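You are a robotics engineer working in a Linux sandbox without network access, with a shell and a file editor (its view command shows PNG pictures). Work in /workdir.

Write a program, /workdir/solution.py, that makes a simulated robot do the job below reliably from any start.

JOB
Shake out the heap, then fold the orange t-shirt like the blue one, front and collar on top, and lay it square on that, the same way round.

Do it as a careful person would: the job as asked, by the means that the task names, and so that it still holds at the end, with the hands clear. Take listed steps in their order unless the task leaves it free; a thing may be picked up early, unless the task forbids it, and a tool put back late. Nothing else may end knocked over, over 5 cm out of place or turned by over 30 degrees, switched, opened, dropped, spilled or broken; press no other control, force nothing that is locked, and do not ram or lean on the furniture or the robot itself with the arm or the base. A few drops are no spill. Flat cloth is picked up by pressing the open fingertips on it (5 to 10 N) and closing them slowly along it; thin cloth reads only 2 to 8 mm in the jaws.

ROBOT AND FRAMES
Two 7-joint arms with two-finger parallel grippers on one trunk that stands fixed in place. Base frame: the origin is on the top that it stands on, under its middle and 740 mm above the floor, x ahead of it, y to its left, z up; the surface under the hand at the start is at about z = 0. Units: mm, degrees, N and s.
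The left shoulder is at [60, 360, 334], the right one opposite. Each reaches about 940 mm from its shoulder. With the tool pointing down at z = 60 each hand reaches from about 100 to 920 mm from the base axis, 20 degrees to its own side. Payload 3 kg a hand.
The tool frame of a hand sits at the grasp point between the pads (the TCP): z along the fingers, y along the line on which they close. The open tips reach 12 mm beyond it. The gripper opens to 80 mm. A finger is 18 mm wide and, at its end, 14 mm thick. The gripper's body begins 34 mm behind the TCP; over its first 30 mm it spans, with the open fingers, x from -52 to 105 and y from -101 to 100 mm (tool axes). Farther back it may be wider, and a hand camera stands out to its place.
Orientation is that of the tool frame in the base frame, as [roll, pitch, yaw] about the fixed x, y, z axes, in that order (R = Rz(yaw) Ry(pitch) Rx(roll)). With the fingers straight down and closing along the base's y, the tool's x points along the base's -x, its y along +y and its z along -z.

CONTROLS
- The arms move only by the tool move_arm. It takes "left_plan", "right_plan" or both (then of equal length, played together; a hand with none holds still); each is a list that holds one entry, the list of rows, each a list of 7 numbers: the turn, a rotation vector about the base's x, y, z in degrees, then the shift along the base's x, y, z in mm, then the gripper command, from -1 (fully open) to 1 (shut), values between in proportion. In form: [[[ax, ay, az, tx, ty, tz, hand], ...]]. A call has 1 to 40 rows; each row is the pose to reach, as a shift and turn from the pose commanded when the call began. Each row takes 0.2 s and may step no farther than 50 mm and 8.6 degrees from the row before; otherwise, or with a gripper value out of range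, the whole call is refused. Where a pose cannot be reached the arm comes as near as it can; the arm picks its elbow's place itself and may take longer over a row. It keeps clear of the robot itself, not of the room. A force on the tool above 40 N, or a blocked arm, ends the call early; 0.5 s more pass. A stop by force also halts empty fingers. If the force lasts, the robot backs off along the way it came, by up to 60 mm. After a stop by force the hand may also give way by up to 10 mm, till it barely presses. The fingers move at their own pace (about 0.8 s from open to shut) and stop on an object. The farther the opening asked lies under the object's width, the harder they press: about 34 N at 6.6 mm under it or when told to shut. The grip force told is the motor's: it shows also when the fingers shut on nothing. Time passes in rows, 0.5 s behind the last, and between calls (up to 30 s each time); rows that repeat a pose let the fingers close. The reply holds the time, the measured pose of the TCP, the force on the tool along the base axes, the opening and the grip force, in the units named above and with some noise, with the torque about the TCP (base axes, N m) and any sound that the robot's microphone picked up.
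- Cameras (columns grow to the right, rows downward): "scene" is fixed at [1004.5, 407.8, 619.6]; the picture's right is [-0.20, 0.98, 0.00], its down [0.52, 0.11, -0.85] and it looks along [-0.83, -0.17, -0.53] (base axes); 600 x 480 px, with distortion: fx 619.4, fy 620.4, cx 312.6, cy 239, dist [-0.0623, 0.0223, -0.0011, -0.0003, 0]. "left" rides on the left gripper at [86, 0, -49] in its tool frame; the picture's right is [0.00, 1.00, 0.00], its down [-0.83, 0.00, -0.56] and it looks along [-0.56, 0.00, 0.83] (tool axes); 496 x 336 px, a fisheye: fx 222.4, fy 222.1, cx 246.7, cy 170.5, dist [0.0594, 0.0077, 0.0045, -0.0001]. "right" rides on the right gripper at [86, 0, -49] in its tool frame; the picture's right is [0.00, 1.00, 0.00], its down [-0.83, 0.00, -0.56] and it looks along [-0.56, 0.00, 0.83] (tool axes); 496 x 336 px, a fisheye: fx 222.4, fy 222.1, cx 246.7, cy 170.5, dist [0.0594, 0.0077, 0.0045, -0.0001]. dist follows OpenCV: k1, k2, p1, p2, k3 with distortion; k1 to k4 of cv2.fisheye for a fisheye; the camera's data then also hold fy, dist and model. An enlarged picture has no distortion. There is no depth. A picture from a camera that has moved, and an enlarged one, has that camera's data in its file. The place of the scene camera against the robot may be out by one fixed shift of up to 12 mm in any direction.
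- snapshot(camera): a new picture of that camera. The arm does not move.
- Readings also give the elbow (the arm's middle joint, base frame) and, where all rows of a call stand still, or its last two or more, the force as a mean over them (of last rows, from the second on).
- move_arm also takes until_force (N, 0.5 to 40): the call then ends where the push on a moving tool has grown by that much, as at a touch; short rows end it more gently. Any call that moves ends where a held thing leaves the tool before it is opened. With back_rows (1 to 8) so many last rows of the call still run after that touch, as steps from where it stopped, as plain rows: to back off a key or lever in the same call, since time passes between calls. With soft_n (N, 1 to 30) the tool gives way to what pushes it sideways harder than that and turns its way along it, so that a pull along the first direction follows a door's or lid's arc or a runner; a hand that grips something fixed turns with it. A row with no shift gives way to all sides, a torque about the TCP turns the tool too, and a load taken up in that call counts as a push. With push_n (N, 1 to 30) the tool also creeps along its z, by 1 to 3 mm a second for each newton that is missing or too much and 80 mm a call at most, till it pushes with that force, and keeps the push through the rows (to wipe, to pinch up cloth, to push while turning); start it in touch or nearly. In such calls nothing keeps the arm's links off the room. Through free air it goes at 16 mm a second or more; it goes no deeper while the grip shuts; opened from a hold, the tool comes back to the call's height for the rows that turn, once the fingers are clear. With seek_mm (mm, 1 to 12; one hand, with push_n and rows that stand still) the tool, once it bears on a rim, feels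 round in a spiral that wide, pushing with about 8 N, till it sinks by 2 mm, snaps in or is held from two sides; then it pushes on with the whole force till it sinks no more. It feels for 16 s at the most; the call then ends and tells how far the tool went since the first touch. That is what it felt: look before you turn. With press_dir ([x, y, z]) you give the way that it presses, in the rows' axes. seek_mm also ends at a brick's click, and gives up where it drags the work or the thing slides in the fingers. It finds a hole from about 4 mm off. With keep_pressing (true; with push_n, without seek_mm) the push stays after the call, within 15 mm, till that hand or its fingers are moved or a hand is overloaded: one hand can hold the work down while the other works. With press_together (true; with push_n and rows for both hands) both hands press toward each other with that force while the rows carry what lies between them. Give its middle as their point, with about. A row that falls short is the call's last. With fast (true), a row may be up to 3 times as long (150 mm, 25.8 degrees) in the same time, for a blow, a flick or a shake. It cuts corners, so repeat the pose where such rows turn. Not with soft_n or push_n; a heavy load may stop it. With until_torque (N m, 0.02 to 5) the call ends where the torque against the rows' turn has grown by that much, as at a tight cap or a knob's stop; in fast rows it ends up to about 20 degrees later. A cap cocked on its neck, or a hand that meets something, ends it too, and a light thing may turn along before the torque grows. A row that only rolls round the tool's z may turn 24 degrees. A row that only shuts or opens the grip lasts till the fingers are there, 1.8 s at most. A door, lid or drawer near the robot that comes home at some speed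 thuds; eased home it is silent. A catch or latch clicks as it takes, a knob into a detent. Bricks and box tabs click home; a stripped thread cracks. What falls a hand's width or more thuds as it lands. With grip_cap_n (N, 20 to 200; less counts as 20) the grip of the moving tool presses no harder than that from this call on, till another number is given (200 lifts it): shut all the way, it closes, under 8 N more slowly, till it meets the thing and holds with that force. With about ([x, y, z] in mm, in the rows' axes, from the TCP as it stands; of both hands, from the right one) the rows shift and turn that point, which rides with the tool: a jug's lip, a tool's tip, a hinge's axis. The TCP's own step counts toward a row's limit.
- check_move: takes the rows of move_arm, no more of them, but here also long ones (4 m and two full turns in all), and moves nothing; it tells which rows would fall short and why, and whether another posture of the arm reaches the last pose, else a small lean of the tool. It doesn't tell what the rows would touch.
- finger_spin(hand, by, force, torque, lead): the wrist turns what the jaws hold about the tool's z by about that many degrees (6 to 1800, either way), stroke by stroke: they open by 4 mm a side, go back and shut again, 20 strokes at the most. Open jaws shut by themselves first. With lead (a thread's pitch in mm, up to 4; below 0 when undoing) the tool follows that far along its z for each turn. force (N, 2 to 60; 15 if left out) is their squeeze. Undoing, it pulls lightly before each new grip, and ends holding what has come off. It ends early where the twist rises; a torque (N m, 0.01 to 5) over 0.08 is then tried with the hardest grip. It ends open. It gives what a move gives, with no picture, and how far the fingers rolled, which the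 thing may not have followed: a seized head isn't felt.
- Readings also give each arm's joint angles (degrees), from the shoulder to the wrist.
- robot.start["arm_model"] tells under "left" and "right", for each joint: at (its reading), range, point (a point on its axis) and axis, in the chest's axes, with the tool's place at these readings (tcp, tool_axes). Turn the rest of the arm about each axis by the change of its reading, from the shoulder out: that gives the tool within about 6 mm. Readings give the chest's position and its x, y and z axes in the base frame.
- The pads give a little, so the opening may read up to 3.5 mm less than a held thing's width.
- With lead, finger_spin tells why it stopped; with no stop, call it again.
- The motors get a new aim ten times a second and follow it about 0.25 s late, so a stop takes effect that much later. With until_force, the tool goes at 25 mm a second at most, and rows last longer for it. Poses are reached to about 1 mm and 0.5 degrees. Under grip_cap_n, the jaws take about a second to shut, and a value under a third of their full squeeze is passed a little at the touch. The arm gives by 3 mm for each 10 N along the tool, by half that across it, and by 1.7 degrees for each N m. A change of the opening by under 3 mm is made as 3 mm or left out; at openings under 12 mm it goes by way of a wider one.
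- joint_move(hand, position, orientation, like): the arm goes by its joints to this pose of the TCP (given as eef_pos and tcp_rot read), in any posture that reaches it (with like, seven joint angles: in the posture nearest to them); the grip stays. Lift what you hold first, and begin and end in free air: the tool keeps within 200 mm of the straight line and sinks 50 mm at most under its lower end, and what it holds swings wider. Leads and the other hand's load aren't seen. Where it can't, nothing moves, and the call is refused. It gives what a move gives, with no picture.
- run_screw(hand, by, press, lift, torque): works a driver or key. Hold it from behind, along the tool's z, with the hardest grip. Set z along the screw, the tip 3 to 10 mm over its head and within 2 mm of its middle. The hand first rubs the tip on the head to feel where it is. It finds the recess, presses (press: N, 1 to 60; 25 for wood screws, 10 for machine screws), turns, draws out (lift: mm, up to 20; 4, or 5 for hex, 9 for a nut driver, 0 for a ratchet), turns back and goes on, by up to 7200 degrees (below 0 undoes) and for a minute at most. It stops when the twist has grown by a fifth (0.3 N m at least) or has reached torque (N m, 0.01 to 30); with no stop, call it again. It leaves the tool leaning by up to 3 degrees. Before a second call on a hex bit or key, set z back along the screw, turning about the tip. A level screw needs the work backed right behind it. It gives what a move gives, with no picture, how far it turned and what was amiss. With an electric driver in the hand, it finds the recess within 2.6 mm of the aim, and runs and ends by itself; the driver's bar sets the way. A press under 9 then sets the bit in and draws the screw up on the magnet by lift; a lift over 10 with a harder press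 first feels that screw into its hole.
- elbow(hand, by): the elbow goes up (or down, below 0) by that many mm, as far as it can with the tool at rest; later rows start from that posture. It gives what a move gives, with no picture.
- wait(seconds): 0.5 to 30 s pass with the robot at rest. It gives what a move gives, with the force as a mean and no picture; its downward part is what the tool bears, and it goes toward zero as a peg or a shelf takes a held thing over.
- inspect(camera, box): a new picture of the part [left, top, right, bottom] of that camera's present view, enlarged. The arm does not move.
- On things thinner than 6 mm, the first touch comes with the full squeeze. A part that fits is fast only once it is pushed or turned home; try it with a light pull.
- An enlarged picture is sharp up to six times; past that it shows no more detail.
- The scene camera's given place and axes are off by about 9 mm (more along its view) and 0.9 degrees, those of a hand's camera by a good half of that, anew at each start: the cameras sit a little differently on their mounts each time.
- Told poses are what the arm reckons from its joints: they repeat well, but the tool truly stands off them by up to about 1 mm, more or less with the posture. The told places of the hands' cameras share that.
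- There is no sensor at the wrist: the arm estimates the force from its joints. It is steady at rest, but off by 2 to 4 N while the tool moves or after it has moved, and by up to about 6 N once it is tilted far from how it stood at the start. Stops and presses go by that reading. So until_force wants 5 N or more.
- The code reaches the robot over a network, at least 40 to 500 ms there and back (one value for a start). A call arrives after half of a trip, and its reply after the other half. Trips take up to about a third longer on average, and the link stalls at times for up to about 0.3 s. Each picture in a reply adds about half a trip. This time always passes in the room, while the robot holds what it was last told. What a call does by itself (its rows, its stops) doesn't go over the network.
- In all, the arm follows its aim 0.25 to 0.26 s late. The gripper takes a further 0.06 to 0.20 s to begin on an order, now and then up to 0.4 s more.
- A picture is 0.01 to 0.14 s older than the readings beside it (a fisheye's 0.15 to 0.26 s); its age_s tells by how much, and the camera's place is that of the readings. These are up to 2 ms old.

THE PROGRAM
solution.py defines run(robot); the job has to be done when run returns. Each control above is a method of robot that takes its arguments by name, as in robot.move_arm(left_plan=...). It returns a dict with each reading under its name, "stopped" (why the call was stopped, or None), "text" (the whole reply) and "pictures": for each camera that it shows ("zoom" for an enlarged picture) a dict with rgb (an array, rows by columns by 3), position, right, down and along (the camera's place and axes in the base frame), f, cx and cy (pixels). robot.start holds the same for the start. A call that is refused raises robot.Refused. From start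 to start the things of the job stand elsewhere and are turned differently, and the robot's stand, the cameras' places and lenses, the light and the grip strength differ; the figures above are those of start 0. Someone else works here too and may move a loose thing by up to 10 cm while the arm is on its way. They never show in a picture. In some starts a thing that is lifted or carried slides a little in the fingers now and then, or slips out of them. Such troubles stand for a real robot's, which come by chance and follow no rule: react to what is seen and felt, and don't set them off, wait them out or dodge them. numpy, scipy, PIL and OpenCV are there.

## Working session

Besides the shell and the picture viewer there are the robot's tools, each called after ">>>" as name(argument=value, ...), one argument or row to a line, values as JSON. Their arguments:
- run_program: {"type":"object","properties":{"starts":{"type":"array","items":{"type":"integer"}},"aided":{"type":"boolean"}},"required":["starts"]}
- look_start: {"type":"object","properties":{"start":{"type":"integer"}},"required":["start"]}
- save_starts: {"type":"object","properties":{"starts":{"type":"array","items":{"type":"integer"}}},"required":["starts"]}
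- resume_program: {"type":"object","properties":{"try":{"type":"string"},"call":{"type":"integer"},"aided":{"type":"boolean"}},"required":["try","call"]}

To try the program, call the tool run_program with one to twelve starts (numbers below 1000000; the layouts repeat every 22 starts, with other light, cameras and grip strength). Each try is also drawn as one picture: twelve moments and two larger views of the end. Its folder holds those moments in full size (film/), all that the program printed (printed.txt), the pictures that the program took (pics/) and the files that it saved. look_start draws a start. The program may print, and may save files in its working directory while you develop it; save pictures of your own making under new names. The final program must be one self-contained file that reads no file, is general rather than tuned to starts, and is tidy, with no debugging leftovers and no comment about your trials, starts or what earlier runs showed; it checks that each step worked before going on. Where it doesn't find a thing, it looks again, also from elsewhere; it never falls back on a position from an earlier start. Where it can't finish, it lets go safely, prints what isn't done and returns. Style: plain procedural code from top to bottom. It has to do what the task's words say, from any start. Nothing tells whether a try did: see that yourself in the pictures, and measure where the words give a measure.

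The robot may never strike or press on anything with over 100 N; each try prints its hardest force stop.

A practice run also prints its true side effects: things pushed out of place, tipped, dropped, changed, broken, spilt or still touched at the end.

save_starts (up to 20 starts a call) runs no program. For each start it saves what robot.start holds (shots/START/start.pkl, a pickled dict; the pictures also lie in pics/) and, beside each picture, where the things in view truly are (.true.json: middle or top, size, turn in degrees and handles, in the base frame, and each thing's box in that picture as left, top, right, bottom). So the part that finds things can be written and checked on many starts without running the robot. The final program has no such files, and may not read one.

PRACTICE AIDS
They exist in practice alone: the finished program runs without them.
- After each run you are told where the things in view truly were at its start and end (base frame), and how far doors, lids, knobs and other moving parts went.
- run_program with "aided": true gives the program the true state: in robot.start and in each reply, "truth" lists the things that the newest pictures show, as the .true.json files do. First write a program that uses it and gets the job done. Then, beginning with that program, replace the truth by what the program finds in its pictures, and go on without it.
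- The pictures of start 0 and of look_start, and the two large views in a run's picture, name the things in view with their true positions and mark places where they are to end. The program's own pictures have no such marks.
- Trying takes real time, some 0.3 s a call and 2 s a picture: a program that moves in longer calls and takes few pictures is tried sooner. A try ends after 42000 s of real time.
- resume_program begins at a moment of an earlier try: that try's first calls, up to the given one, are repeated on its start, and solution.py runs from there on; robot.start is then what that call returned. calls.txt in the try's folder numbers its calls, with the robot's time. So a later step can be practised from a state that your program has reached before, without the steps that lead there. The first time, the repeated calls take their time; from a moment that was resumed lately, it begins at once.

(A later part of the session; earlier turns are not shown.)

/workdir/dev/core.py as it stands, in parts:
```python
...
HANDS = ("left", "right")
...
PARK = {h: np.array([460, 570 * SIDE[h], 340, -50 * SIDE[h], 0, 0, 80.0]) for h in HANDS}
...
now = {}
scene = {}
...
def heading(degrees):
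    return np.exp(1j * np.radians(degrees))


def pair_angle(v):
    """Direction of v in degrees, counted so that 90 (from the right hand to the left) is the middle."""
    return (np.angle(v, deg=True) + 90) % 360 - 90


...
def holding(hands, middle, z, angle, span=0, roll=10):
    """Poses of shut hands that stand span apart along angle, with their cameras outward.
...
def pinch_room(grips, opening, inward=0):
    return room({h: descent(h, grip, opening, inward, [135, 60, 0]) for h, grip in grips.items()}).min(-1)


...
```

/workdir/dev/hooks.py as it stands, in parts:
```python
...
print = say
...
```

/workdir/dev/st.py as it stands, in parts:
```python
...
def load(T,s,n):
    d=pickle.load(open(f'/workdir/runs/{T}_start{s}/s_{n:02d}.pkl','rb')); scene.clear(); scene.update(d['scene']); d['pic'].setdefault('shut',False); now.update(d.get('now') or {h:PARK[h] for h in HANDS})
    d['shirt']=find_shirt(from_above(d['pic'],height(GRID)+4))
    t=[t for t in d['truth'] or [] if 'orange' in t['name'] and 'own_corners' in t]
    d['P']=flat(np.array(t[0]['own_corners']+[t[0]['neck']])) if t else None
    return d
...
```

View /tmp/m.png

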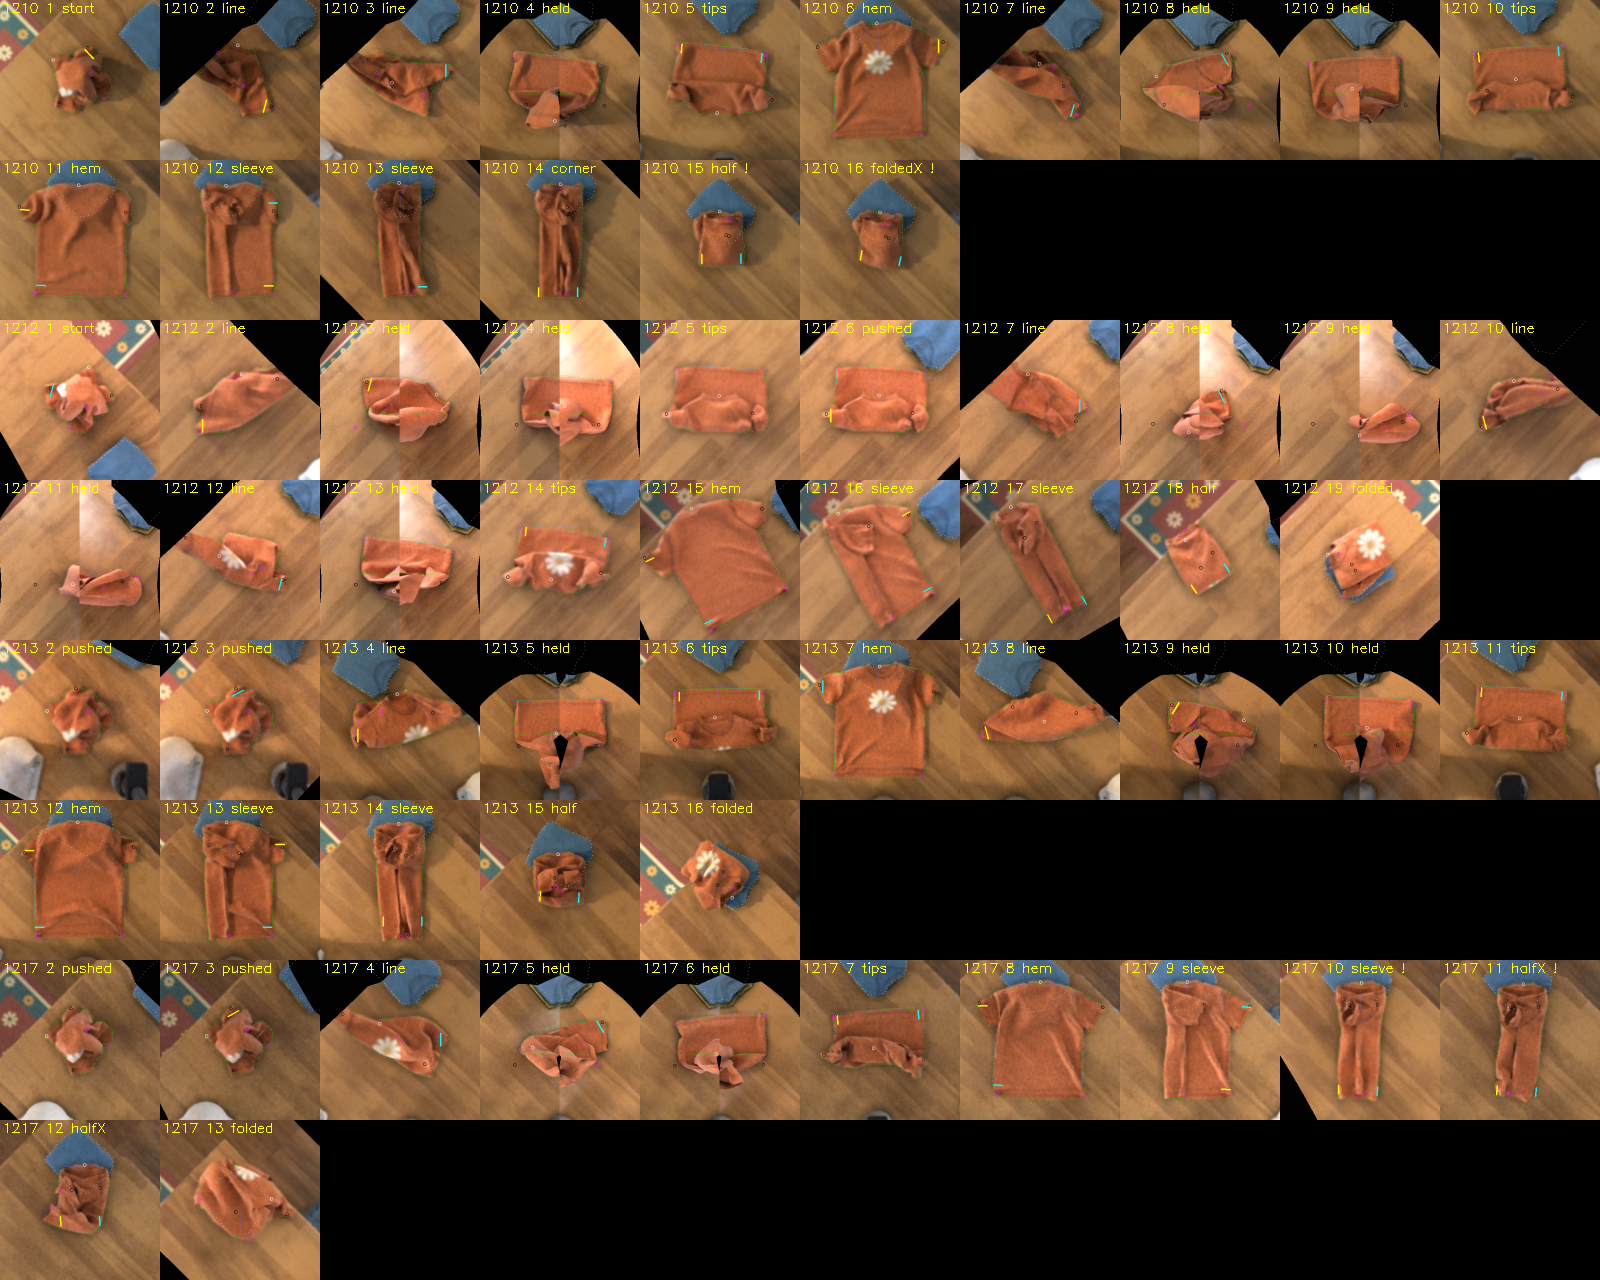

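```bash
cd /workdir && cat dev/ed.py dev/t7.py && python3 - <<'E'
exec(open('/workdir/dev/st.py').read())
d=load('062',1213,14); scene.pop('pile'); scene['pile']=(900+0j,1); now.update(PARK)
for span in (124,140,150):
  print('span',span)
  for ang in (0,-15,-30):
    row=[]
    for y in range(-40,61,10):
        xs=np.arange(100,260,5); d=heading(ang)
        r=pinch_room(holding(HANDS,xs+1j*y,0,pair_angle(1j*d),span),28,d)
        ok=xs[r>-4]; row.append(int(ok.min()) if len(ok) else 0)
    print(ang,row)
E
```

```text
def sub(f,a,b):
    f='/workdir/dev/parts/'+f if not f.startswith('/') else f
    import glob; f=glob.glob(f+'*')[0]
    s=open(f).read(); assert s.count(a)==1,(f,a,s.count(a)); open(f,'w').write(s.replace(a,b))
def between(f,a,b,new):
    import glob; f=glob.glob('/workdir/dev/parts/'+f+'*')[0]
    s=open(f).read(); assert s.count(a)==1,(a,s.count(a)); i=s.index(a); j=s.index(b,i+1) if b else len(s); open(f,'w').write(s[:i]+new+s[j:])
# hem-lay choice per layout, with pile slides
exec(open('/workdir/dev/st.py').read())
import time
SC=pickle.load(open('/workdir/dev/scenes_all.pkl','rb'))
now.update({h:PARK[h].copy() for h in HANDS})
lift=go=check_hold=let_go=lambda *a,**k: None
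PU=[]; travel=lambda g: PU.extend(g.items())
PI=[]; pinch=lambda g,o,i=0,*a: PI.append(''.join(f"{h[0]}{g[h][3]:.0f}/{abs(lean_of(g[h])):.0f}" for h in g)+f":{pinch_room(g,o,i):.0f}")
K=[]; ch=cheapest
cheapest=lambda c,m: K.append(ch(c,m)) or K[-1]
IM=[]
for L in sorted(SC):
    scene.clear(); scene.update(SC[L]); P0=scene['pile']; PU.clear(); PI.clear()
    for n in range(5):
        t=time.time(); (frame,laid,cost,drop),need=hem_lays(); t=time.time()-t
        try:
            if not push_pile(need): break
        except RuntimeError as e: print(L,e); scene['pile']=need
    out=' '.join(h[0]+f'{g[3]:.0f}/{abs(lean_of(g)):.0f}/{abs(lean_of(leaned(h,g))-lean_of(g)):.0f}' for h,g in PU); P1=scene['pile']
    fr,l=shake_and_lay(HANDS,frame,laid,cost,drop,HEM_SPAN,220); k=K[-1]; on=drop[k]>HEM_DROP
    top=(place(fr,10),fr[1]); e=-372+12*on
    hem=[pinch_room(holding(HANDS,place(top,i+e),0,pair_angle(1j*fr[1]),124),28,fr[1]).round() for i in (30,45,60)]
    waist=[f"{pinch_room(holding(HANDS,place(top,s),0,pair_angle(1j*fr[1]),124),30,fr[1]):.0f}" for s in (-150,-135,-120)]
    poly=place(top,mirrored(TOP+SLEEVE+[e+143j,e])); q=(poly-GRID[0,0])/CELL
    sh={'mask':cv2.fillPoly(np.zeros(GRID.shape,'u1'),[np.c_[q.imag,q.real].round().astype('i4')],1)>0}
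    t2=time.time(); [fold_side(sh,top,s) for s in (1,-1)]; t2=time.time()-t2
    flip=room(lay_way(P1)).min().round(); PU.clear()
    try:
        for n in range(5): push_pile(P0)
    except RuntimeError as e_: print(L,'back',e_)
    print(L,np.round(P0[0]),round(np.angle(P0[1],deg=True)),out,'->',np.round(P1[0]),round(np.angle(P1[1],deg=True)),' '.join(h[0]+f'{g[3]:.0f}/{abs(lean_of(g)):.0f}/{abs(lean_of(leaned(h,g))-lean_of(g)):.0f}' for h,g in PU),'neck',np.round(fr[0]),round(np.angle(fr[1],deg=True)),laid[k],'cost',round(cost[k]),'ON'*int(on),'hem',*hem,'waist',*waist,'flip',flip,*PI,f'{t:.1f}s {t2:.1f}s')
    im=np.full((300,330,3),255,'u1'); px=lambda p: np.stack([165-np.imag(p)/3.6-20,290-np.real(p)/3.6-40],-1).round().astype('i4')
    g=(250-np.arange(300)[:,None])*3.6+1j*(145-np.arange(330))*3.6; im[outside(scene['table'],g)<0]=(225,200,160)
    cv2.fillPoly(im,[px(place(P1,mirrored(FOLDED)))],(80,120,220)); cv2.polylines(im,[px(place(P0,mirrored(FOLDED)))],True,(0,0,220),1)
    for c,r in ((0j,55),(60+360j,95),(60-360j,95)): cv2.circle(im,tuple(map(int,px(c))),int(r/3.6),(90,90,90),-1)
    cv2.polylines(im,[px(poly)],True,(220,70,0),1); cv2.polylines(im,[px(place(top,mirrored([0,76j,-175+76j,-175])))],True,(0,0,0),1)
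    IM.append(cv2.putText(im,f'L{L} {l} c{cost[k]:.0f}',(3,14),0,.5,(0,0,0),1))
sys.path.insert(0,'/workdir'); from lib0 import grid; grid(IM,6)
span 124
0 [200, 195, 185, 170, 160, 170, 185, 195, 200, 215, 230]
-15 [230, 210, 185, 180, 185, 190, 200, 210, 215, 230, 235]
-30 [230, 215, 195, 200, 205, 225, 230, 240, 245, 250, 255]
span 140
0 [195, 185, 165, 160, 150, 160, 165, 185, 195, 210, 220]
-15 [200, 180, 170, 180, 185, 190, 195, 195, 200, 210, 235]
-30 [215, 190, 195, 200, 205, 205, 230, 240, 245, 250, 250]
span 150
0 [190, 175, 165, 155, 145, 155, 165, 175, 190, 200, 215]
-15 [190, 165, 170, 175, 185, 190, 195, 195, 195, 205, 210]
-30 [205, 190, 195, 200, 205, 205, 210, 235, 245, 250, 255]
```

```bash
cd /workdir; ls dev/parts; wc -l dev/parts/*; cat dev/parts/1_head.py dev/parts/2_*.py
```

```text
1_head.py
2_arms.py
3_sight.py
4_cloth.py
5_spread.py
6_fold.py
  126 dev/parts/1_head.py
  186 dev/parts/2_arms.py
  361 dev/parts/3_sight.py
  202 dev/parts/4_cloth.py
  242 dev/parts/5_spread.py
  255 dev/parts/6_fold.py
 1372 total
"""Shakes out the orange t-shirt, folds it like the blue one and lays it square on that.

The shirt is passed from tip to tip till it hangs by its sleeves, then laid face down by its hem. Its
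sleeves are folded across the back, it is lifted by the shoulders, so that its sides close behind it, and laid
onto the pile in an S, front and collar on top. Every step is chosen from a new picture, so a step that failed
is simply done again.

Places on the table are complex numbers, x + iy in mm. A frame is a pair (origin, direction).
A pose of a hand is [x, y, z, yaw, lean x, lean y, opening]: at yaw 0 the fingers close along y with
the camera on the robot's side, and the wrist leans by so many degrees toward x and y.
"""
import itertools

import cv2
import numpy as np
from scipy.optimize import least_squares
from scipy.spatial import ConvexHull
from scipy.spatial.transform import Rotation

HANDS = ("left", "right")
OTHER = {"left": "right", "right": "left"}
SIDE = {"left": 1, "right": -1}
SHOULDER = {"left": 60 + 360j, "right": 60 - 360j}
SHOULDER_Z, UPPER_ARM, FOREARM = 334, 327, 393
CAMERA = np.array([86.0, 0, -49])
PARK = {h: np.array([460, 570 * SIDE[h], 340, -50 * SIDE[h], 0, 0, 80.0]) for h in HANDS}
# Balls (x, y, z, radius) that enclose a hand, in its tool frame, and the trunk, in the base frame.
HAND_BALLS = np.array([[0, y, -68, 36] for y in (-70, -35, 0, 35, 70)]
                      + [[0, 0, z, r] for z, r in ((-120, 50), (-165, 52), (-207, 58), (-245, 52))]
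                      + [[86, 0, -52, 27], [0, 30, -15, 20], [0, -30, -15, 20]], float)
TRUNK_BALLS = np.array([[0, 0, z, 55 if z < 160 else 25] for z in range(30, 800, 55)], float)
# The lowest points of a shut hand, and the way in which they move as it opens.
UNDERSIDE = np.array([[0, -14, 12], [0, 14, 12], [100, 0, -34]] + [[x, y, -36] for x in (-25, 25) for y in (-90, -45, 45, 90)])
JAWS = np.sign(UNDERSIDE) * [0, 1, 0] * (UNDERSIDE[:, 2:] > 0)
# At this height of the tool its fingertips press on thin cloth but just miss the bare table.
PINCH_Z = 13.4

# Half outlines: the real part runs toward the collar, the imaginary part to the side.
TOP = [-13, -1 + 46j, -27 + 100j, -42 + 140j, -58 + 170j]
SLEEVE = [-100 + 218j, -170 + 185j, -168 + 146j]
HEM = [0, 143j, -70 + 143j]
FOLDED = [87, 94 + 43j, 64 + 84j, -84 + 77j, -95]
COLLAR = np.array([70 - 50j, 55 - 39j, 44 - 25j, 38, 44 + 25j, 55 + 39j, 70 + 50j])
# How far from the shirt's middle its chest and hem are folded and its fold is held, and how far below its top that fold lies.
FOLD_LINE, HEM_LINE, GRIP_ASIDE, HALF = 78, 70, 62, 175
CHEST = np.arange(-50, -151, -10)
# How far the shirt hangs down from one tip, from two tips and from its hem.
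TIP_DROP, TIPS_DROP, HEM_DROP = 420, 305, 362
# How far apart the hands hold two tips at most and the hem, and how far they like to draw back with the hem.
TIPS_SPAN, HEM_SPAN, HEM_ROOM = 355, 256, 400
# What it costs, in mm of that way, to lay the neck on the pile and to move the pile, and how near its place is near enough.
PILE_COST, SLIDE_COST, PILE_SLACK = 50, 50, 22
GRIP_ANGLES = 90 + np.arange(-120, 121, 15)
ROUNDS = 60

CELL = 2.5
GRID = np.arange(-100, 950, CELL)[:, None] + 1j * np.arange(-850, 850, CELL)

now = {}
scene = {}


# ---------------------------------------------------------------- plane geometry

def unit(v):
    return v / (np.abs(v) + 1e-9)


def heading(degrees):
    return np.exp(1j * np.radians(degrees))


def pair_angle(v):
    """Direction of v in degrees, counted so that 90 (from the right hand to the left) is the middle."""
    return (np.angle(v, deg=True) + 90) % 360 - 90


def over(x):
    return np.maximum(x, 0)


def place(frame, local):
    return frame[0] + frame[1] * local


def local(frame, p):
    return (p - frame[0]) / frame[1]


def in_space(p, z):
    return np.stack(np.broadcast_arrays(np.real(p), np.imag(p), z), -1)


def flat(xy):
    return xy[..., 0] + 1j * xy[..., 1]


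def length(v):
    return np.linalg.norm(v, axis=-1, keepdims=True) + 1e-9


def mirrored(half):
    """The whole outline, from the end of one half round to the end of the other."""
    half = np.array(half, complex)
    return np.r_[half[half.imag > 0][::-1].conj(), half]


def convex_sides(corners):
    sides = ConvexHull(np.c_[corners.real, corners.imag]).equations
    return flat(sides), -sides[:, 2]


def outside(sides, p):
    """How far p lies outside a convex shape (below 0: inside)."""
    return ((np.asarray(p)[..., None] * sides[0].conj()).real - sides[1]).max(-1)


def off_pile(p):
    return outside(convex_sides(place(scene["pile"], mirrored(FOLDED))), p)


def height(p, slope=45):
    """Height of what cloth at p lies on; beside the pile it slopes down to the table."""
    return scene["pile_top"] * np.clip(1 - off_pile(p) / slope, 0, 1)


# ---------------------------------------------------------------- the arms

def pose(p, z, yaw, lean=0, opening=0):
    return np.stack(np.broadcast_arrays(np.real(p), np.imag(p), z, yaw, np.real(lean), np.imag(lean), opening), -1) * 1.0


def lean_of(poses):
    return flat(poses[..., 4:])


def leaning(lean):
    return Rotation.from_rotvec(in_space(1j * lean, 0).reshape(-1, 3), degrees=True)


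def tool_axes(poses):
    """The tool's x, y and z as rows."""
    yaw = heading(poses[..., 3])
    upright = np.stack([in_space(-yaw, 0), in_space(1j * yaw, 0), in_space(0 * yaw, -1)], -2)
    return upright @ leaning(lean_of(poses)).inv().as_matrix().reshape(upright.shape)


def turn_of(poses):
    return Rotation.from_matrix(tool_axes(poses).swapaxes(-1, -2))


def across(v, axis):
    v = v - (v * axis).sum(-1, keepdims=True) * axis
    return v / length(v)


def wrist(h, poses):
    """The wrist's middle and the flange, as seen from the shoulder."""
    slant = heading(abs(lean_of(poses)))
    up = in_space(unit(lean_of(poses)) * slant.imag, slant.real)
    flange = poses[..., :3] + 210 * up - in_space(SHOULDER[h], SHOULDER_Z)
    return flange - 88 * across(flange, up), flange


def elbow(middle):
    """Where the elbow stands over an arm whose wrist has this middle."""
    reach = length(middle)
    along = (UPPER_ARM**2 + reach**2 - FOREARM**2) / (2 * reach)
    return middle / reach * along + across(np.eye(3)[2], middle / reach) * np.sqrt(over(UPPER_ARM**2 - along**2))


def leaned(h, poses):
    """The poses, leaning just enough to keep the wrist in easy reach and off the trunk, and the elbow off a wall behind.

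    Near the table the jaws stay level.
    """
    tried = np.repeat(poses[..., None, :], 28, -2)
    radial, yaw, free = flat(tried) - SHOULDER[h], heading(tried[..., 3]), 1.5 * over(tried[..., 2] - 20)
    near = np.hypot(abs(radial), tried[..., 2] + 210 - SHOULDER_Z) < 620
    lean = lean_of(tried) + np.arange(0, 56, 2) * np.where(near, unit(unit(radial) + 2), -unit(radial))
    lean = np.clip((lean / yaw).real, -12 - free, 24 + free) + 1j * np.clip((lean / yaw).imag, -free, free)
    tried[..., 4], tried[..., 5] = (lean * yaw).real, (lean * yaw).imag
    middle, flange = wrist(h, tried)
    strain = over(228 - length(middle)[..., 0]) + over(length(middle)[..., 0] - 690) + over(265 - abs(flat(flange)))
    strain += over(-(flat(elbow(middle)) / unit(flat(middle))).real - 68) + over(190 - abs(flat(middle) + SHOULDER[h]))
    return np.take_along_axis(tried, strain.round().argmin(-1)[..., None, None], -2)[..., 0, :]


def arm_balls(h, poses):
    w = wrist(h, poses)[0]
    bend = elbow(w)
    links = [bend + (w - bend) * k for k in np.linspace(0, 1, 6)] + [bend * k for k in (0, 0.35, 0.7)]
    links += [0 * w - [0, 0, down] for down in (90, 180, 270)] + [w + in_space(-60j * SIDE[h] * unit(flat(w)), 0)]
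    centres = np.concatenate([poses[..., None, :3] + HAND_BALLS[:, :3] @ tool_axes(poses),
                              np.stack(links, -2) + in_space(SHOULDER[h], SHOULDER_Z)], -2)
    return centres, np.r_[HAND_BALLS[:, 3], 84, 84, 80, 76, 70, 66, [70] * 3, 80, 80, 90, 78]


def clearance(a, b):
    apart = np.linalg.norm(a[0][..., :, None, :] - b[0][..., None, :, :], axis=-1)
    return (apart - a[1][:, None] - b[1]).min((-1, -2))


def shut_hands():
    return [h for h in HANDS if now[h][6] == 0]


def room(poses, others=None):
    """The least margin, in mm, of these poses to the arms' limits, the trunk, the pile and each other.

    Unless others tells where it is, a hand without poses is taken to hold still if shut, else to park.
    """
    others = others or {**PARK, **{h: now[h] for h in shut_hands()}}
    poses = {h: leaned(h, p) for h, p in poses.items()}
    balls = {h: arm_balls(h, poses.get(h, others[h])) for h in HANDS}
    margins = [clearance(balls["left"], balls["right"])]
    for h, p in poses.items():
        middle, flange = wrist(h, p)
        reach = length(middle)[..., 0]
        twist = SIDE[h] * (np.angle(flat(flange), deg=True) - p[..., 3]) - 45
        margins += [2 * (reach - 214), 2 * (706 - reach), 3 * (155 - abs(twist)), abs(flat(middle) + SHOULDER[h]) - 170,
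                    clearance((balls[h][0], np.minimum(balls[h][1], 62)), (TRUNK_BALLS[:, :3], TRUNK_BALLS[:, 3])) - 8]
        if "pile" in scene:
            low = p[..., None, :3] + (UNDERSIDE + JAWS * p[..., None, 6:] / 2) @ tool_axes(p)
            margins.append(8 * (low[..., 2] - height(flat(low), 18) + 2).min(-1))
    return np.min(np.broadcast_arrays(*margins), 0)


def take_bearings(hands):
    """Takes the measured poses as those from which the next rows are counted."""
    for h in hands:
        side, _, fingers = Rotation.from_euler("xyz", now["reply"][h + "_tcp_rot"], degrees=True).as_matrix().T
        lean = -unit(flat(fingers)) * np.degrees(np.arctan2(abs(flat(fingers)), -fingers[2]))
        middle = -90 * SIDE[h]
        yaw = middle + np.angle(-flat(leaning(-lean).apply(side)[0]) / heading(middle), deg=True)
        opening = min(now["reply"][h + "_opening"], 80)
        now[h] = np.r_[now["reply"][h + "_eef_pos"], yaw, lean.real, lean.imag, opening * (opening > 20)]


def rows_through(ways, speed):
    """Rows from the present poses through the waypoints, in steps of at most speed mm."""
    stops = {h: np.vstack([now[h], leaned(h, np.array(way, ndmin=2))]) for h, way in ways.items()}
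    legs = np.array([np.diff(s, axis=0) for s in stops.values()])
    need = np.maximum(length(legs[..., :3]) / speed, length(legs[..., 3:6]) / (speed / 6))
    counts = np.ceil(need.max(0)[:, 0]).astype(int)
    rows = {}
    for h, s in stops.items():
        rows[h] = np.vstack([np.linspace(a, b, n + 1)[1:] for a, b, n in zip(s, s[1:], counts)])
        rows[h][:, 6] = np.repeat(s[1:, 6], counts)
    return rows


def go(ways, speed=45, may_stop=False, anyway=False, **options):
    """Moves the hands through their waypoints; raises RuntimeError where that does not come off."""
    rows = rows_through(rows_through(ways, speed), speed * 1.08)
    if not anyway and room(rows, now).min() < min(-8, room({h: now[h] for h in rows}, now) - 2):
        raise RuntimeError("no room for the move")
    for first in range(0, len(next(iter(rows.values()))), 40):
        plans = {}
        for h in rows:
            part = rows[h][first:first + 40]
            turns = (turn_of(part) * turn_of(now[h]).inv()).as_rotvec(degrees=True)
            plans[h + "_plan"] = [np.c_[turns, part[:, :3] - now[h][:3], 1 - part[:, 6] / 40].tolist()]
        now["reply"] = reply = now["robot"].move_arm(**plans, **options, fast=speed > 45)
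        now.update({h: rows[h][:first + 40][-1] for h in rows})
        if reply["stopped"] or any(length(now[h][:3] - reply[h + "_eef_pos"]) > 12 for h in rows):
            take_bearings(rows)
            if not may_stop:
                raise RuntimeError(reply["stopped"] or "a hand fell short")


def arc(h, start, goal):
    """Waypoints that lead round the arm's own shoulder, well above the table."""
    way = np.linspace(start, goal, 4 + int(length((goal - start)[:4])[0] / 60))
    ends = flat(way[[0, -1]]) - SHOULDER[h]
    p = SHOULDER[h] + np.linspace(*abs(ends), len(way)) * np.exp(1j * np.linspace(*np.angle(ends), len(way)))
    return np.vstack([pose(p, np.maximum(way[:, 2], 150), way[:, 3], lean_of(way), goal[6])[1:-1], goal])


def swing(h, goal):
    """Takes an empty hand to this pose by its joints, with the elbow straight above the arm."""
    w, flange = wrist(h, goal)
    reach, bearing = length(w)[0], np.angle(flat(flange), deg=True)
    raised = np.degrees(np.arcsin(w[2] / reach) + np.arccos((UPPER_ARM**2 + reach**2 - FOREARM**2) / (2 * UPPER_ARM * reach)))
    bend = 206.7 - np.degrees(np.arccos((UPPER_ARM**2 + FOREARM**2 - reach**2) / (2 * UPPER_ARM * FOREARM)))
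    joints = np.array([-SIDE[h] * bearing, 75.4 - raised, 0, bend, 0, 104.6 + raised - bend, SIDE[h] * (goal[3] - bearing)])
    try:
        now["reply"] = now["robot"].joint_move(hand=h, position=goal[:3].tolist(), like=joints.tolist(),
                                               orientation=turn_of(goal).as_euler("xyz", degrees=True).tolist())
    except now["robot"].Refused:
        return go({h: arc(h, now[h], goal)}, 100)
    take_bearings([h])
    if length(now[h][:3] - goal[:3]) > 12:
        raise RuntimeError(now["reply"]["stopped"] or "a hand fell short")


def travel(goals):
    """Takes the empty hands to these poses, in an order that keeps them apart. An empty hand with none parks."""
    def merit(order):
        places, least = dict(now), 25
        for h, goal in order:
            least = min(least, room({h: arc(h, places[h], goal)}, places).min())
            places[h] = goal
        return least - 3 * len(order)

    moves = [(h, leaned(h, goals.get(h, PARK[h]))) for h in HANDS if h not in shut_hands()]
    moves = sorted(((h, goal) for h, goal in moves if length((goal - now[h])[:6]) > 8), key=lambda m: m[0] in goals)
    orders = [moves, moves[::-1]]
    orders += [[(h, PARK[h]) for h, _ in order[-count:]] + order for order in orders for count in (1, 2)]
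    for h, goal in max(orders, key=merit):
        swing(h, goal)
```

```bash
cd /workdir; cat dev/parts/3_*.py
```

```text
# ---------------------------------------------------------------- seeing

def camera_axes(picture):
    return np.array([picture["right"], picture["down"], picture["along"]], float).T


def corrected(picture):
    """The picture with its camera's place and axes put right."""
    error, axes = scene["camera_error"][HANDS.index(picture["hand"])], camera_axes(picture)
    right, down, along = (axes @ Rotation.from_rotvec(error[3:], degrees=True).as_matrix()).T
    return {**picture, "position": picture["position"] + axes @ error[:3], "right": right, "down": down, "along": along}


def from_above(picture, z, grid=GRID):
    """The logarithm of a hand camera's colours at the grid's places; nan where it does not see them."""
    x, y, depth = np.moveaxis((in_space(grid, z) - picture["position"]) @ camera_axes(picture), -1, 0)
    angle = np.arctan2(np.hypot(x, y), depth)
    spread = angle * np.polyval([*picture["dist"][3::-1], 1], angle**2) / (np.hypot(x, y) + 1e-9)
    u, v = picture["cx"] + picture["f"] * x * spread, picture["cy"] + picture["fy"] * y * spread
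    rgb = cv2.GaussianBlur(picture["rgb"].astype("f4"), (0, 0), 0.6)
    colours = np.log(cv2.remap(rgb, u.astype("f4"), v.astype("f4"), cv2.INTER_LINEAR) + 4)
    clear_of_fingers = v < picture["cy"] + 58 + picture["shut"] * np.clip(1.3 * (abs(u - picture["cx"]) - 45), 0, 55)
    colours[~(clear_of_fingers & (v > 1) & (u > 1) & (u < rgb.shape[1] - 2) & (angle < 1.02))] = np.nan
    return colours


def warmth(colours):
    return colours[..., 0] - colours[..., 2]


def redness(colours):
    return colours[..., 0] - 1.5 * colours[..., 1] + 0.5 * colours[..., 2]


def pale(colours):
    warm = cv2.GaussianBlur(warmth(colours), (0, 0), 0.7)
    return cleaned((warm < 0.55) & (warm > -0.05) & ~grown(warm < -0.2, 8), 4)


def disc(mm):
    return cv2.getStructuringElement(cv2.MORPH_ELLIPSE, (2 * round(mm / CELL) + 1,) * 2)


def grown(mask, mm):
    return cv2.dilate(mask.astype("u1"), disc(mm)) > 0


def cleaned(mask, mm):
    return cv2.morphologyEx(mask.astype("u1"), cv2.MORPH_OPEN, disc(mm)) > 0


def value_at(image, p):
    cell = (np.asarray(p) - GRID[0, 0]) / CELL
    return image[np.clip(np.rint(cell.real).astype(int), 0, GRID.shape[0] - 1),
                 np.clip(np.rint(cell.imag).astype(int), 0, GRID.shape[1] - 1)]


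def area(mask):
    return mask.sum() * CELL**2


def blobs(mask):
    """The mask's separate parts with their holes filled, the largest first."""
    contours = cv2.findContours(mask.astype("u1"), cv2.RETR_EXTERNAL, cv2.CHAIN_APPROX_NONE)[0]
    return [cv2.drawContours(np.zeros(mask.shape, "u1"), [c], 0, 1, -1) > 0
            for c in sorted(contours, key=cv2.contourArea, reverse=True)[:4]]


def even_outline(corners, smooth=1):
    """Points about 6 mm apart along a closed polygon, with their outward normals."""
    corners = np.r_[corners, corners[0]]
    way = np.r_[0, np.cumsum(abs(np.diff(corners)))]
    points = np.interp(np.linspace(0, way[-1], max(int(way[-1] / 6), 8), endpoint=False), way, corners)
    normals = unit(np.roll(points, -smooth) - np.roll(points, smooth)) / 1j
    return points, normals * np.sign((points.conj() * normals).real.sum())


def outline(mask):
    contour = max(cv2.findContours(mask.astype("u1"), cv2.RETR_EXTERNAL, cv2.CHAIN_APPROX_NONE)[0], key=len)
    points, normals = even_outline(GRID[contour[:, 0, 1], contour[:, 0, 0]], 2)
    return points + normals * CELL / 2, normals


def pattern(half):
    """The points and normals of a symmetric piece of outline that is open at its near end."""
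    corners = mirrored(half)
    points, normals = even_outline(corners)
    return part_of((points, normals), (abs(points.real - corners[-1].real) > 1) | (abs(points.imag) > corners[-1].imag))


def part_of(edge, chosen):
    return edge[0][chosen], edge[1][chosen]


def misfit(edge, model, frame):
    """Distances between seen points (rows) and model points (columns); large where they face apart."""
    facing = (edge[1][:, None] / (model[1] * frame[1])).real
    return abs(edge[0][:, None] - place(frame, model[0])) + 100 * over(0.85 - facing)


def refine(edge, model, frame):
    """Slides and turns the frame till the model lies on the nearest parts of the seen edge."""
    origin, direction = frame
    for reach in (16, 12, 9, 7, 5, 5):
        distances = misfit(edge, model, (origin, direction))
        nearest, weight = distances.argmin(1), np.exp(-(distances.min(1) / reach) ** 2 / 4)
        points, normals = place((origin, direction), model[0][nearest]), model[1][nearest] * direction
        pivot = np.average(points, weights=weight + 1e-9)
        slopes = np.c_[normals.real, normals.imag, (1j * (points - pivot) / normals).real / 100] * weight[:, None]
        gaps = ((edge[0] - points) / normals).real * weight
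        x, y, turn = np.linalg.solve(slopes.T @ slopes + 0.3 * np.eye(3), slopes.T @ gaps)
        origin = pivot + x + 1j * y + (origin - pivot) * np.exp(1j * turn / 100)
        direction = direction * np.exp(1j * turn / 100)
    return origin, direction


def fits(edge, model, directions, count):
    """Frames in which the model lies on much of the seen edge, found by voting."""
    found, middle = [], edge[0].mean()
    for direction in directions:
        i, j = np.nonzero((edge[1][:, None] / (model[1] * direction)).real > 0.96)
        cells = (edge[0][i] - model[0][j] * direction - middle) / 6 + 100 + 100j
        votes = np.histogram2d(cells.real, cells.imag, 200, [[0, 200]] * 2)[0]
        votes = cv2.GaussianBlur(votes, (0, 0), 1)
        x, y = np.unravel_index(votes.argmax(), votes.shape)
        found.append((votes.max(), middle + 6 * (x - 99.5 + 1j * (y - 99.5)), direction))
    peaks = []
    for _, origin, direction in sorted(found, key=lambda f: -f[0]):
        if all(abs(origin - o) + 200 * abs(direction - d) > 60 for o, d in peaks):
            peaks.append((origin, direction))
    return [refine(edge, model, frame) for frame in peaks[:count]]


def matched(edge, model, frame, tolerance=8):
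    """For each model point, how well (0 to 1) the seen edge runs through it."""
    return np.exp(-(over(misfit(edge, model, frame).min(0) - 3) / tolerance) ** 2)


def grain_matches(pictures):
    """Pairs of rays (two picture numbers, two directions in their cameras) that meet the same wood grain."""
    grains = []
    for picture in pictures:
        colours = from_above(picture, 0)
        wood = (warmth(colours) > 0.35) & (redness(colours) < 0.27)
        grey = np.nan_to_num(colours.mean(-1), nan=4)
        grain = cv2.GaussianBlur(grey, (0, 0), 0.5) - cv2.GaussianBlur(grey, (0, 0), 4)
        grain /= np.sqrt(cv2.GaussianBlur(grain**2, (0, 0), 8) + 1e-4)
        wood &= (abs(GRID.real - 380) < 430) & (abs(GRID.imag) < 680)
        grains.append((np.clip(128 + 45 * grain, 0, 255).astype("u1"), ~grown(~wood, 28)))
    pairs = []
    for i, j in zip(*np.triu_indices(len(pictures), 1)):
        both = (grains[i][1] & grains[j][1]).astype("u1")
        spots = cv2.goodFeaturesToTrack(grains[i][0], 150, 0.01, 12, mask=both, blockSize=15)
        for u, v in [] if spots is None else spots[:, 0].astype(int):
            window, patch = grains[j][0][v - 21:v + 22, u - 21:u + 22], grains[i][0][v - 13:v + 14, u - 13:u + 14]
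            score = cv2.matchTemplate(window, patch, cv2.TM_CCOEFF_NORMED)
            a, b = np.unravel_index(score.argmax(), score.shape)
            if score[a, b] < 0.55 or min(a, b) < 1 or max(a, b) > 15:
                continue
            peak = score[a - 1:a + 2, b - 1:b + 2]
            da, db = np.gradient(peak)
            mixed = (da[1, 2] - da[1, 0]) / 2
            bend = [[np.diff(peak[:, 1], 2)[0], mixed], [mixed, np.diff(peak[1], 2)[0]]]
            if np.linalg.eigvalsh(bend).max() < -0.015:
                shift = CELL * flat([a - 8, b - 8] - np.linalg.solve(bend, [da[1, 1], db[1, 1]]))
                rays = [(in_space(p, 0) - pictures[k]["position"]) @ camera_axes(pictures[k])
                        for k, p in ((i, GRID[v, u]), (j, GRID[v, u] + shift))]
                pairs.append([i, j, *rays[0], *rays[1]])
    return np.array(pairs).reshape(-1, 8)


def calibrate(pictures):
    """Finds how the hand cameras sit on their mounts, so that all pictures agree on the table's grain."""
    def disagreement(error, pairs, scale):
        scene["camera_error"] = error.reshape(2, 6)
        views = [corrected(p) for p in pictures]
        places, axes = np.array([v["position"] for v in views]), np.array([camera_axes(v) for v in views])
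        hits = []
        for k, ray in ((pairs[:, 0].astype(int), pairs[:, 2:5]), (pairs[:, 1].astype(int), pairs[:, 5:])):
            ray = np.einsum("nij,nj->ni", axes[k], ray)
            hits.append(places[k, :2] - ray[:, :2] * places[k, 2:] / ray[:, 2:])
        return np.r_[(hits[0] - hits[1]).ravel() / scale, error / np.tile([4, 4, 6, 0.5, 0.5, 0.5], 2)]

    scene["camera_error"] = np.zeros((2, 6))
    for scale in (3, 1):
        pairs = grain_matches([corrected(p) for p in pictures])
        best = least_squares(disagreement, scene["camera_error"].ravel(), loss="cauchy", args=(pairs, scale))
        scene["camera_error"] = best.x.reshape(2, 6)


def median_seen(views):
    """The median over the views that see a place; 0 where none does."""
    views = np.sort(views, 0)
    count = np.isfinite(views).sum(0, keepdims=True)
    middle = [np.take_along_axis(views, k, 0)[0] for k in (over(count - 1) // 2, count // 2)]
    return np.nan_to_num(np.mean(middle, 0))


def find_pile(pictures):
    """Finds the blue shirt, its height from the pictures' parallax and its collar from outline and seam."""
    model, guess = even_outline(mirrored(FOLDED)), 30
    views = [from_above(p, guess) for p in pictures]
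    best = (0.6, None)
    for blob in blobs(cleaned(median_seen([warmth(v) for v in views]) < -0.1, 10)):
        edge = outline(blob)
        for frame in fits(edge, model, heading(np.arange(0, 360, 5)), 1):
            best = max(best, (matched(edge, model, frame).mean(), blob), key=lambda b: b[0])
    if best[1] is None:
        return False
    near = grown(best[1], 25)
    whole = [k for k, v in enumerate(views) if np.isfinite(v[near]).all()
             and 0.85 < area(near & (warmth(v) < -0.1)) / area(best[1]) < 1.2]
    if not whole:
        return False
    slopes, places = [[0, 0, 0.05]], [0.05 * guess]
    for k in whole:
        middle, eye = GRID[near & (warmth(views[k]) < -0.1)].mean(), np.array(pictures[k]["position"])
        lean = (flat(eye) - middle) / (eye[2] - guess)
        slopes += [[1, 0, -lean.real], [0, 1, -lean.imag]]
        places += [(middle - lean * guess).real, (middle - lean * guess).imag]
    x, y, z = np.linalg.lstsq(slopes, places, rcond=None)[0]
    scene["pile_top"] = z + 13
    colours = median_seen([from_above(pictures[k], z + 8) for k in whole])
    edge = outline(blobs(cleaned(near & (warmth(colours) < -0.1), 10))[0])
    grey = cv2.GaussianBlur(colours.mean(-1), (0, 0), 1)

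    def likeness(frame):
        seam = value_at(grey, place(frame, COLLAR - 14)) - value_at(grey, place(frame, COLLAR))
        return matched(edge, model, frame, 4).mean() + 3 * np.median(seam)

    first = fits(edge, model, heading(np.arange(0, 360, 5)), 1)[0]
    scene["pile"] = max((refine(edge, model, (x + 1j * y, first[1] * 1j**k)) for k in range(4)), key=likeness)
    return True


def find_table(pictures):
    """Finds the table's four edges. One that does not show clearly is put just beyond what stands on it."""
    slopes = []
    for colours in (from_above(p, 0) for p in pictures):
        tints = cv2.GaussianBlur(np.dstack([warmth(colours), 2 * redness(colours), colours.mean(-1) / 2]), (0, 0), 1.3)
        slopes.append(np.gradient(tints, CELL, axis=(0, 1)))
    slope = flat(np.moveaxis(median_seen(slopes), 0, -1))
    strength = length(abs(slope))[..., 0]
    steep = strength > 0.002
    weight = np.minimum(strength[steep] / 0.006, 1) * CELL**2 / 12
    slope, points = slope[steep] / strength[steep][:, None], GRID[steep]
    standing = np.r_[list(SHOULDER.values()), place(scene["pile"], mirrored(FOLDED))]

    def edge_toward(normal):
        nearest = (standing / normal).real.max()
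        beyond = (points / normal).real - nearest
        square_on = ((slope / normal).real ** 2).sum(1) ** 2
        lengths = np.bincount((beyond[beyond > 0] / 4).astype(int), (weight * square_on)[beyond > 0], 400)
        lengths = np.convolve(lengths, np.ones(3), "same") - np.convolve(lengths, np.ones(21) / 7, "same")
        return lengths.max(), nearest + (4 * lengths.argmax() + 2 if lengths.max() > 280 else 45)

    def sides(angle):
        return np.array([edge_toward(heading(angle) * 1j**k) for k in range(4)])

    angle = max(np.arange(0, 90, 1.5), key=lambda a: sides(a)[:, 0].sum())
    angle = max(angle + np.arange(-1, 1.1, 0.5), key=lambda a: sides(a)[:, 0].sum())
    scene["table"] = heading(angle) * 1j ** np.arange(4), sides(angle)[:, 1]


def follow_pile(pictures):
    """Keeps the pile's place up to date from as much of its edge as shows."""
    points, normals = [], []
    for picture in pictures:
        colours = from_above(picture, scene["pile_top"] - 5)
        blue = cleaned((warmth(colours) < -0.1) & (abs(GRID - scene["pile"][0]) < 260), 5)
        blue &= outside(scene["table"], GRID) < 20
        for blob in blobs(blue):
            p, n = outline(blob)
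            beside = value_at(colours, p + 9 * n)
            free = (redness(beside) < scene["wood"] + 0.1) & (warmth(beside) > 0.5) & (area(blob) > 1500)
            points, normals = np.r_[points, p[free]], np.r_[normals, n[free]]
    if len(points) > 40:
        edge, model = (points, normals), even_outline(mirrored(FOLDED))
        frames = fits(edge, model, scene["pile"][1] * heading(np.arange(-40, 41, 5)), 1)
        frames.append(refine(edge, model, scene["pile"]))
        shares = [matched(edge, model, frame, 4).mean() for frame in frames]
        if max(shares) > 0.45:
            scene["pile"] = frames[int(shares[1] > shares[0] - 0.1)]


def find_shirt(colours):
    """What a view from above shows of the orange shirt, or None."""
    on_table = (outside(scene["table"], GRID) < -3) & (abs(GRID) > 70)
    for h in HANDS:
        on_table &= abs(GRID - SHOULDER[h]) > 105
    red, warm = (cv2.GaussianBlur(tint(colours), (0, 0), 0.7) for tint in (redness, warmth))
    wood = on_table & (warm > 0.5) & (red < 0.27)
    if area(wood) < 5000:
        return None
    scene["wood"] = np.median(red[wood])
    orange = cleaned(on_table & (red > scene["wood"] + 0.125) & (warm > red + 0.33), 2.5)
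    parts = blobs(orange)
    if not parts or area(parts[0]) < 4000:
        return None
    near = grown(parts[0], 40)
    daisy = pale(colours) & near & (outside(convex_sides(GRID[orange & near]), GRID) < 0)
    mask = blobs(orange | grown(daisy, 4))[0]
    return {"mask": mask, "edge": outline(mask), "print": GRID[daisy & mask], "middle": GRID[mask].mean(),
            "blue beside": area(on_table & near & (warm < -0.1) & ~grown(mask, 26)), "whole": np.isfinite(red[grown(mask, 10)]).all()}


def eye(p, z, yaw, tilt=22):
    """The pose that puts a hand's camera at this place, looking nearly straight down."""
    poses = pose(p, z, yaw, tilt * heading(yaw), 80)
    poses[..., :3] -= CAMERA @ tool_axes(poses)
    return poses


def snap(hands):
    now["robot"].wait(seconds=0.5)
    return [{**now["robot"].snapshot(camera=h)["pictures"][h], "hand": h, "shut": h in shut_hands()} for h in hands]


def survey(turn=0):
    """Looks over the whole table from six places; gives the middle of the orange shirt, or None."""
    pictures = []
    for p, z, yaw, tilt in ((400 + 200j, 620, 0, 22), (430 + 400j, 500, -80, 22), (520 + 230j, 520, -165, 30)):
        travel({h: eye(p.real + 1j * SIDE[h] * (p.imag + 2 * turn), z, SIDE[h] * (yaw + turn), tilt) for h in HANDS})
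        pictures += snap(HANDS)
    calibrate(pictures)
    pictures = [corrected(p) for p in pictures]
    if not find_pile(pictures):
        return None
    find_table(pictures)
    shirt = find_shirt(median_seen([from_above(p, 4) for p in pictures]))
    return shirt and shirt["middle"]


def glance(p, z=520):
    """Looks down on p with an empty hand; gives what shows of the shirt, or None."""
    choices = []
    for h in HANDS:
        if h not in shut_hands():
            poses = eye(p, z, -90 * SIDE[h] + np.arange(-120, 121, 15))
            effort = abs(poses[:, 3] - now[h][3]) + abs(p - SHOULDER[h]) - 30 * np.minimum(room({h: poses}), 25)
            effort += 40 * abs(lean_of(leaned(h, poses)) - lean_of(poses))
            choices.append((effort.min(), h, poses[effort.argmin()]))
    _, h, goal = min(choices, key=lambda c: c[0])
    travel({h: goal})
    picture = corrected(snap([h])[0])
    follow_pile([picture])
    shirt = find_shirt(from_above(picture, height(p) + 18 if scene["lay"][0] == "folded" else height(GRID) + 4))
    if shirt:
        scene["shirt"] = shirt["middle"]
    return shirt


def look():
    """Looks at the shirt where it is thought to lie, and again till all of it is in view."""
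    for z in (540, 580, 620):
        shirt = glance(scene["shirt"], z)
        if shirt and shirt["whole"]:
            break
    return shirt
```

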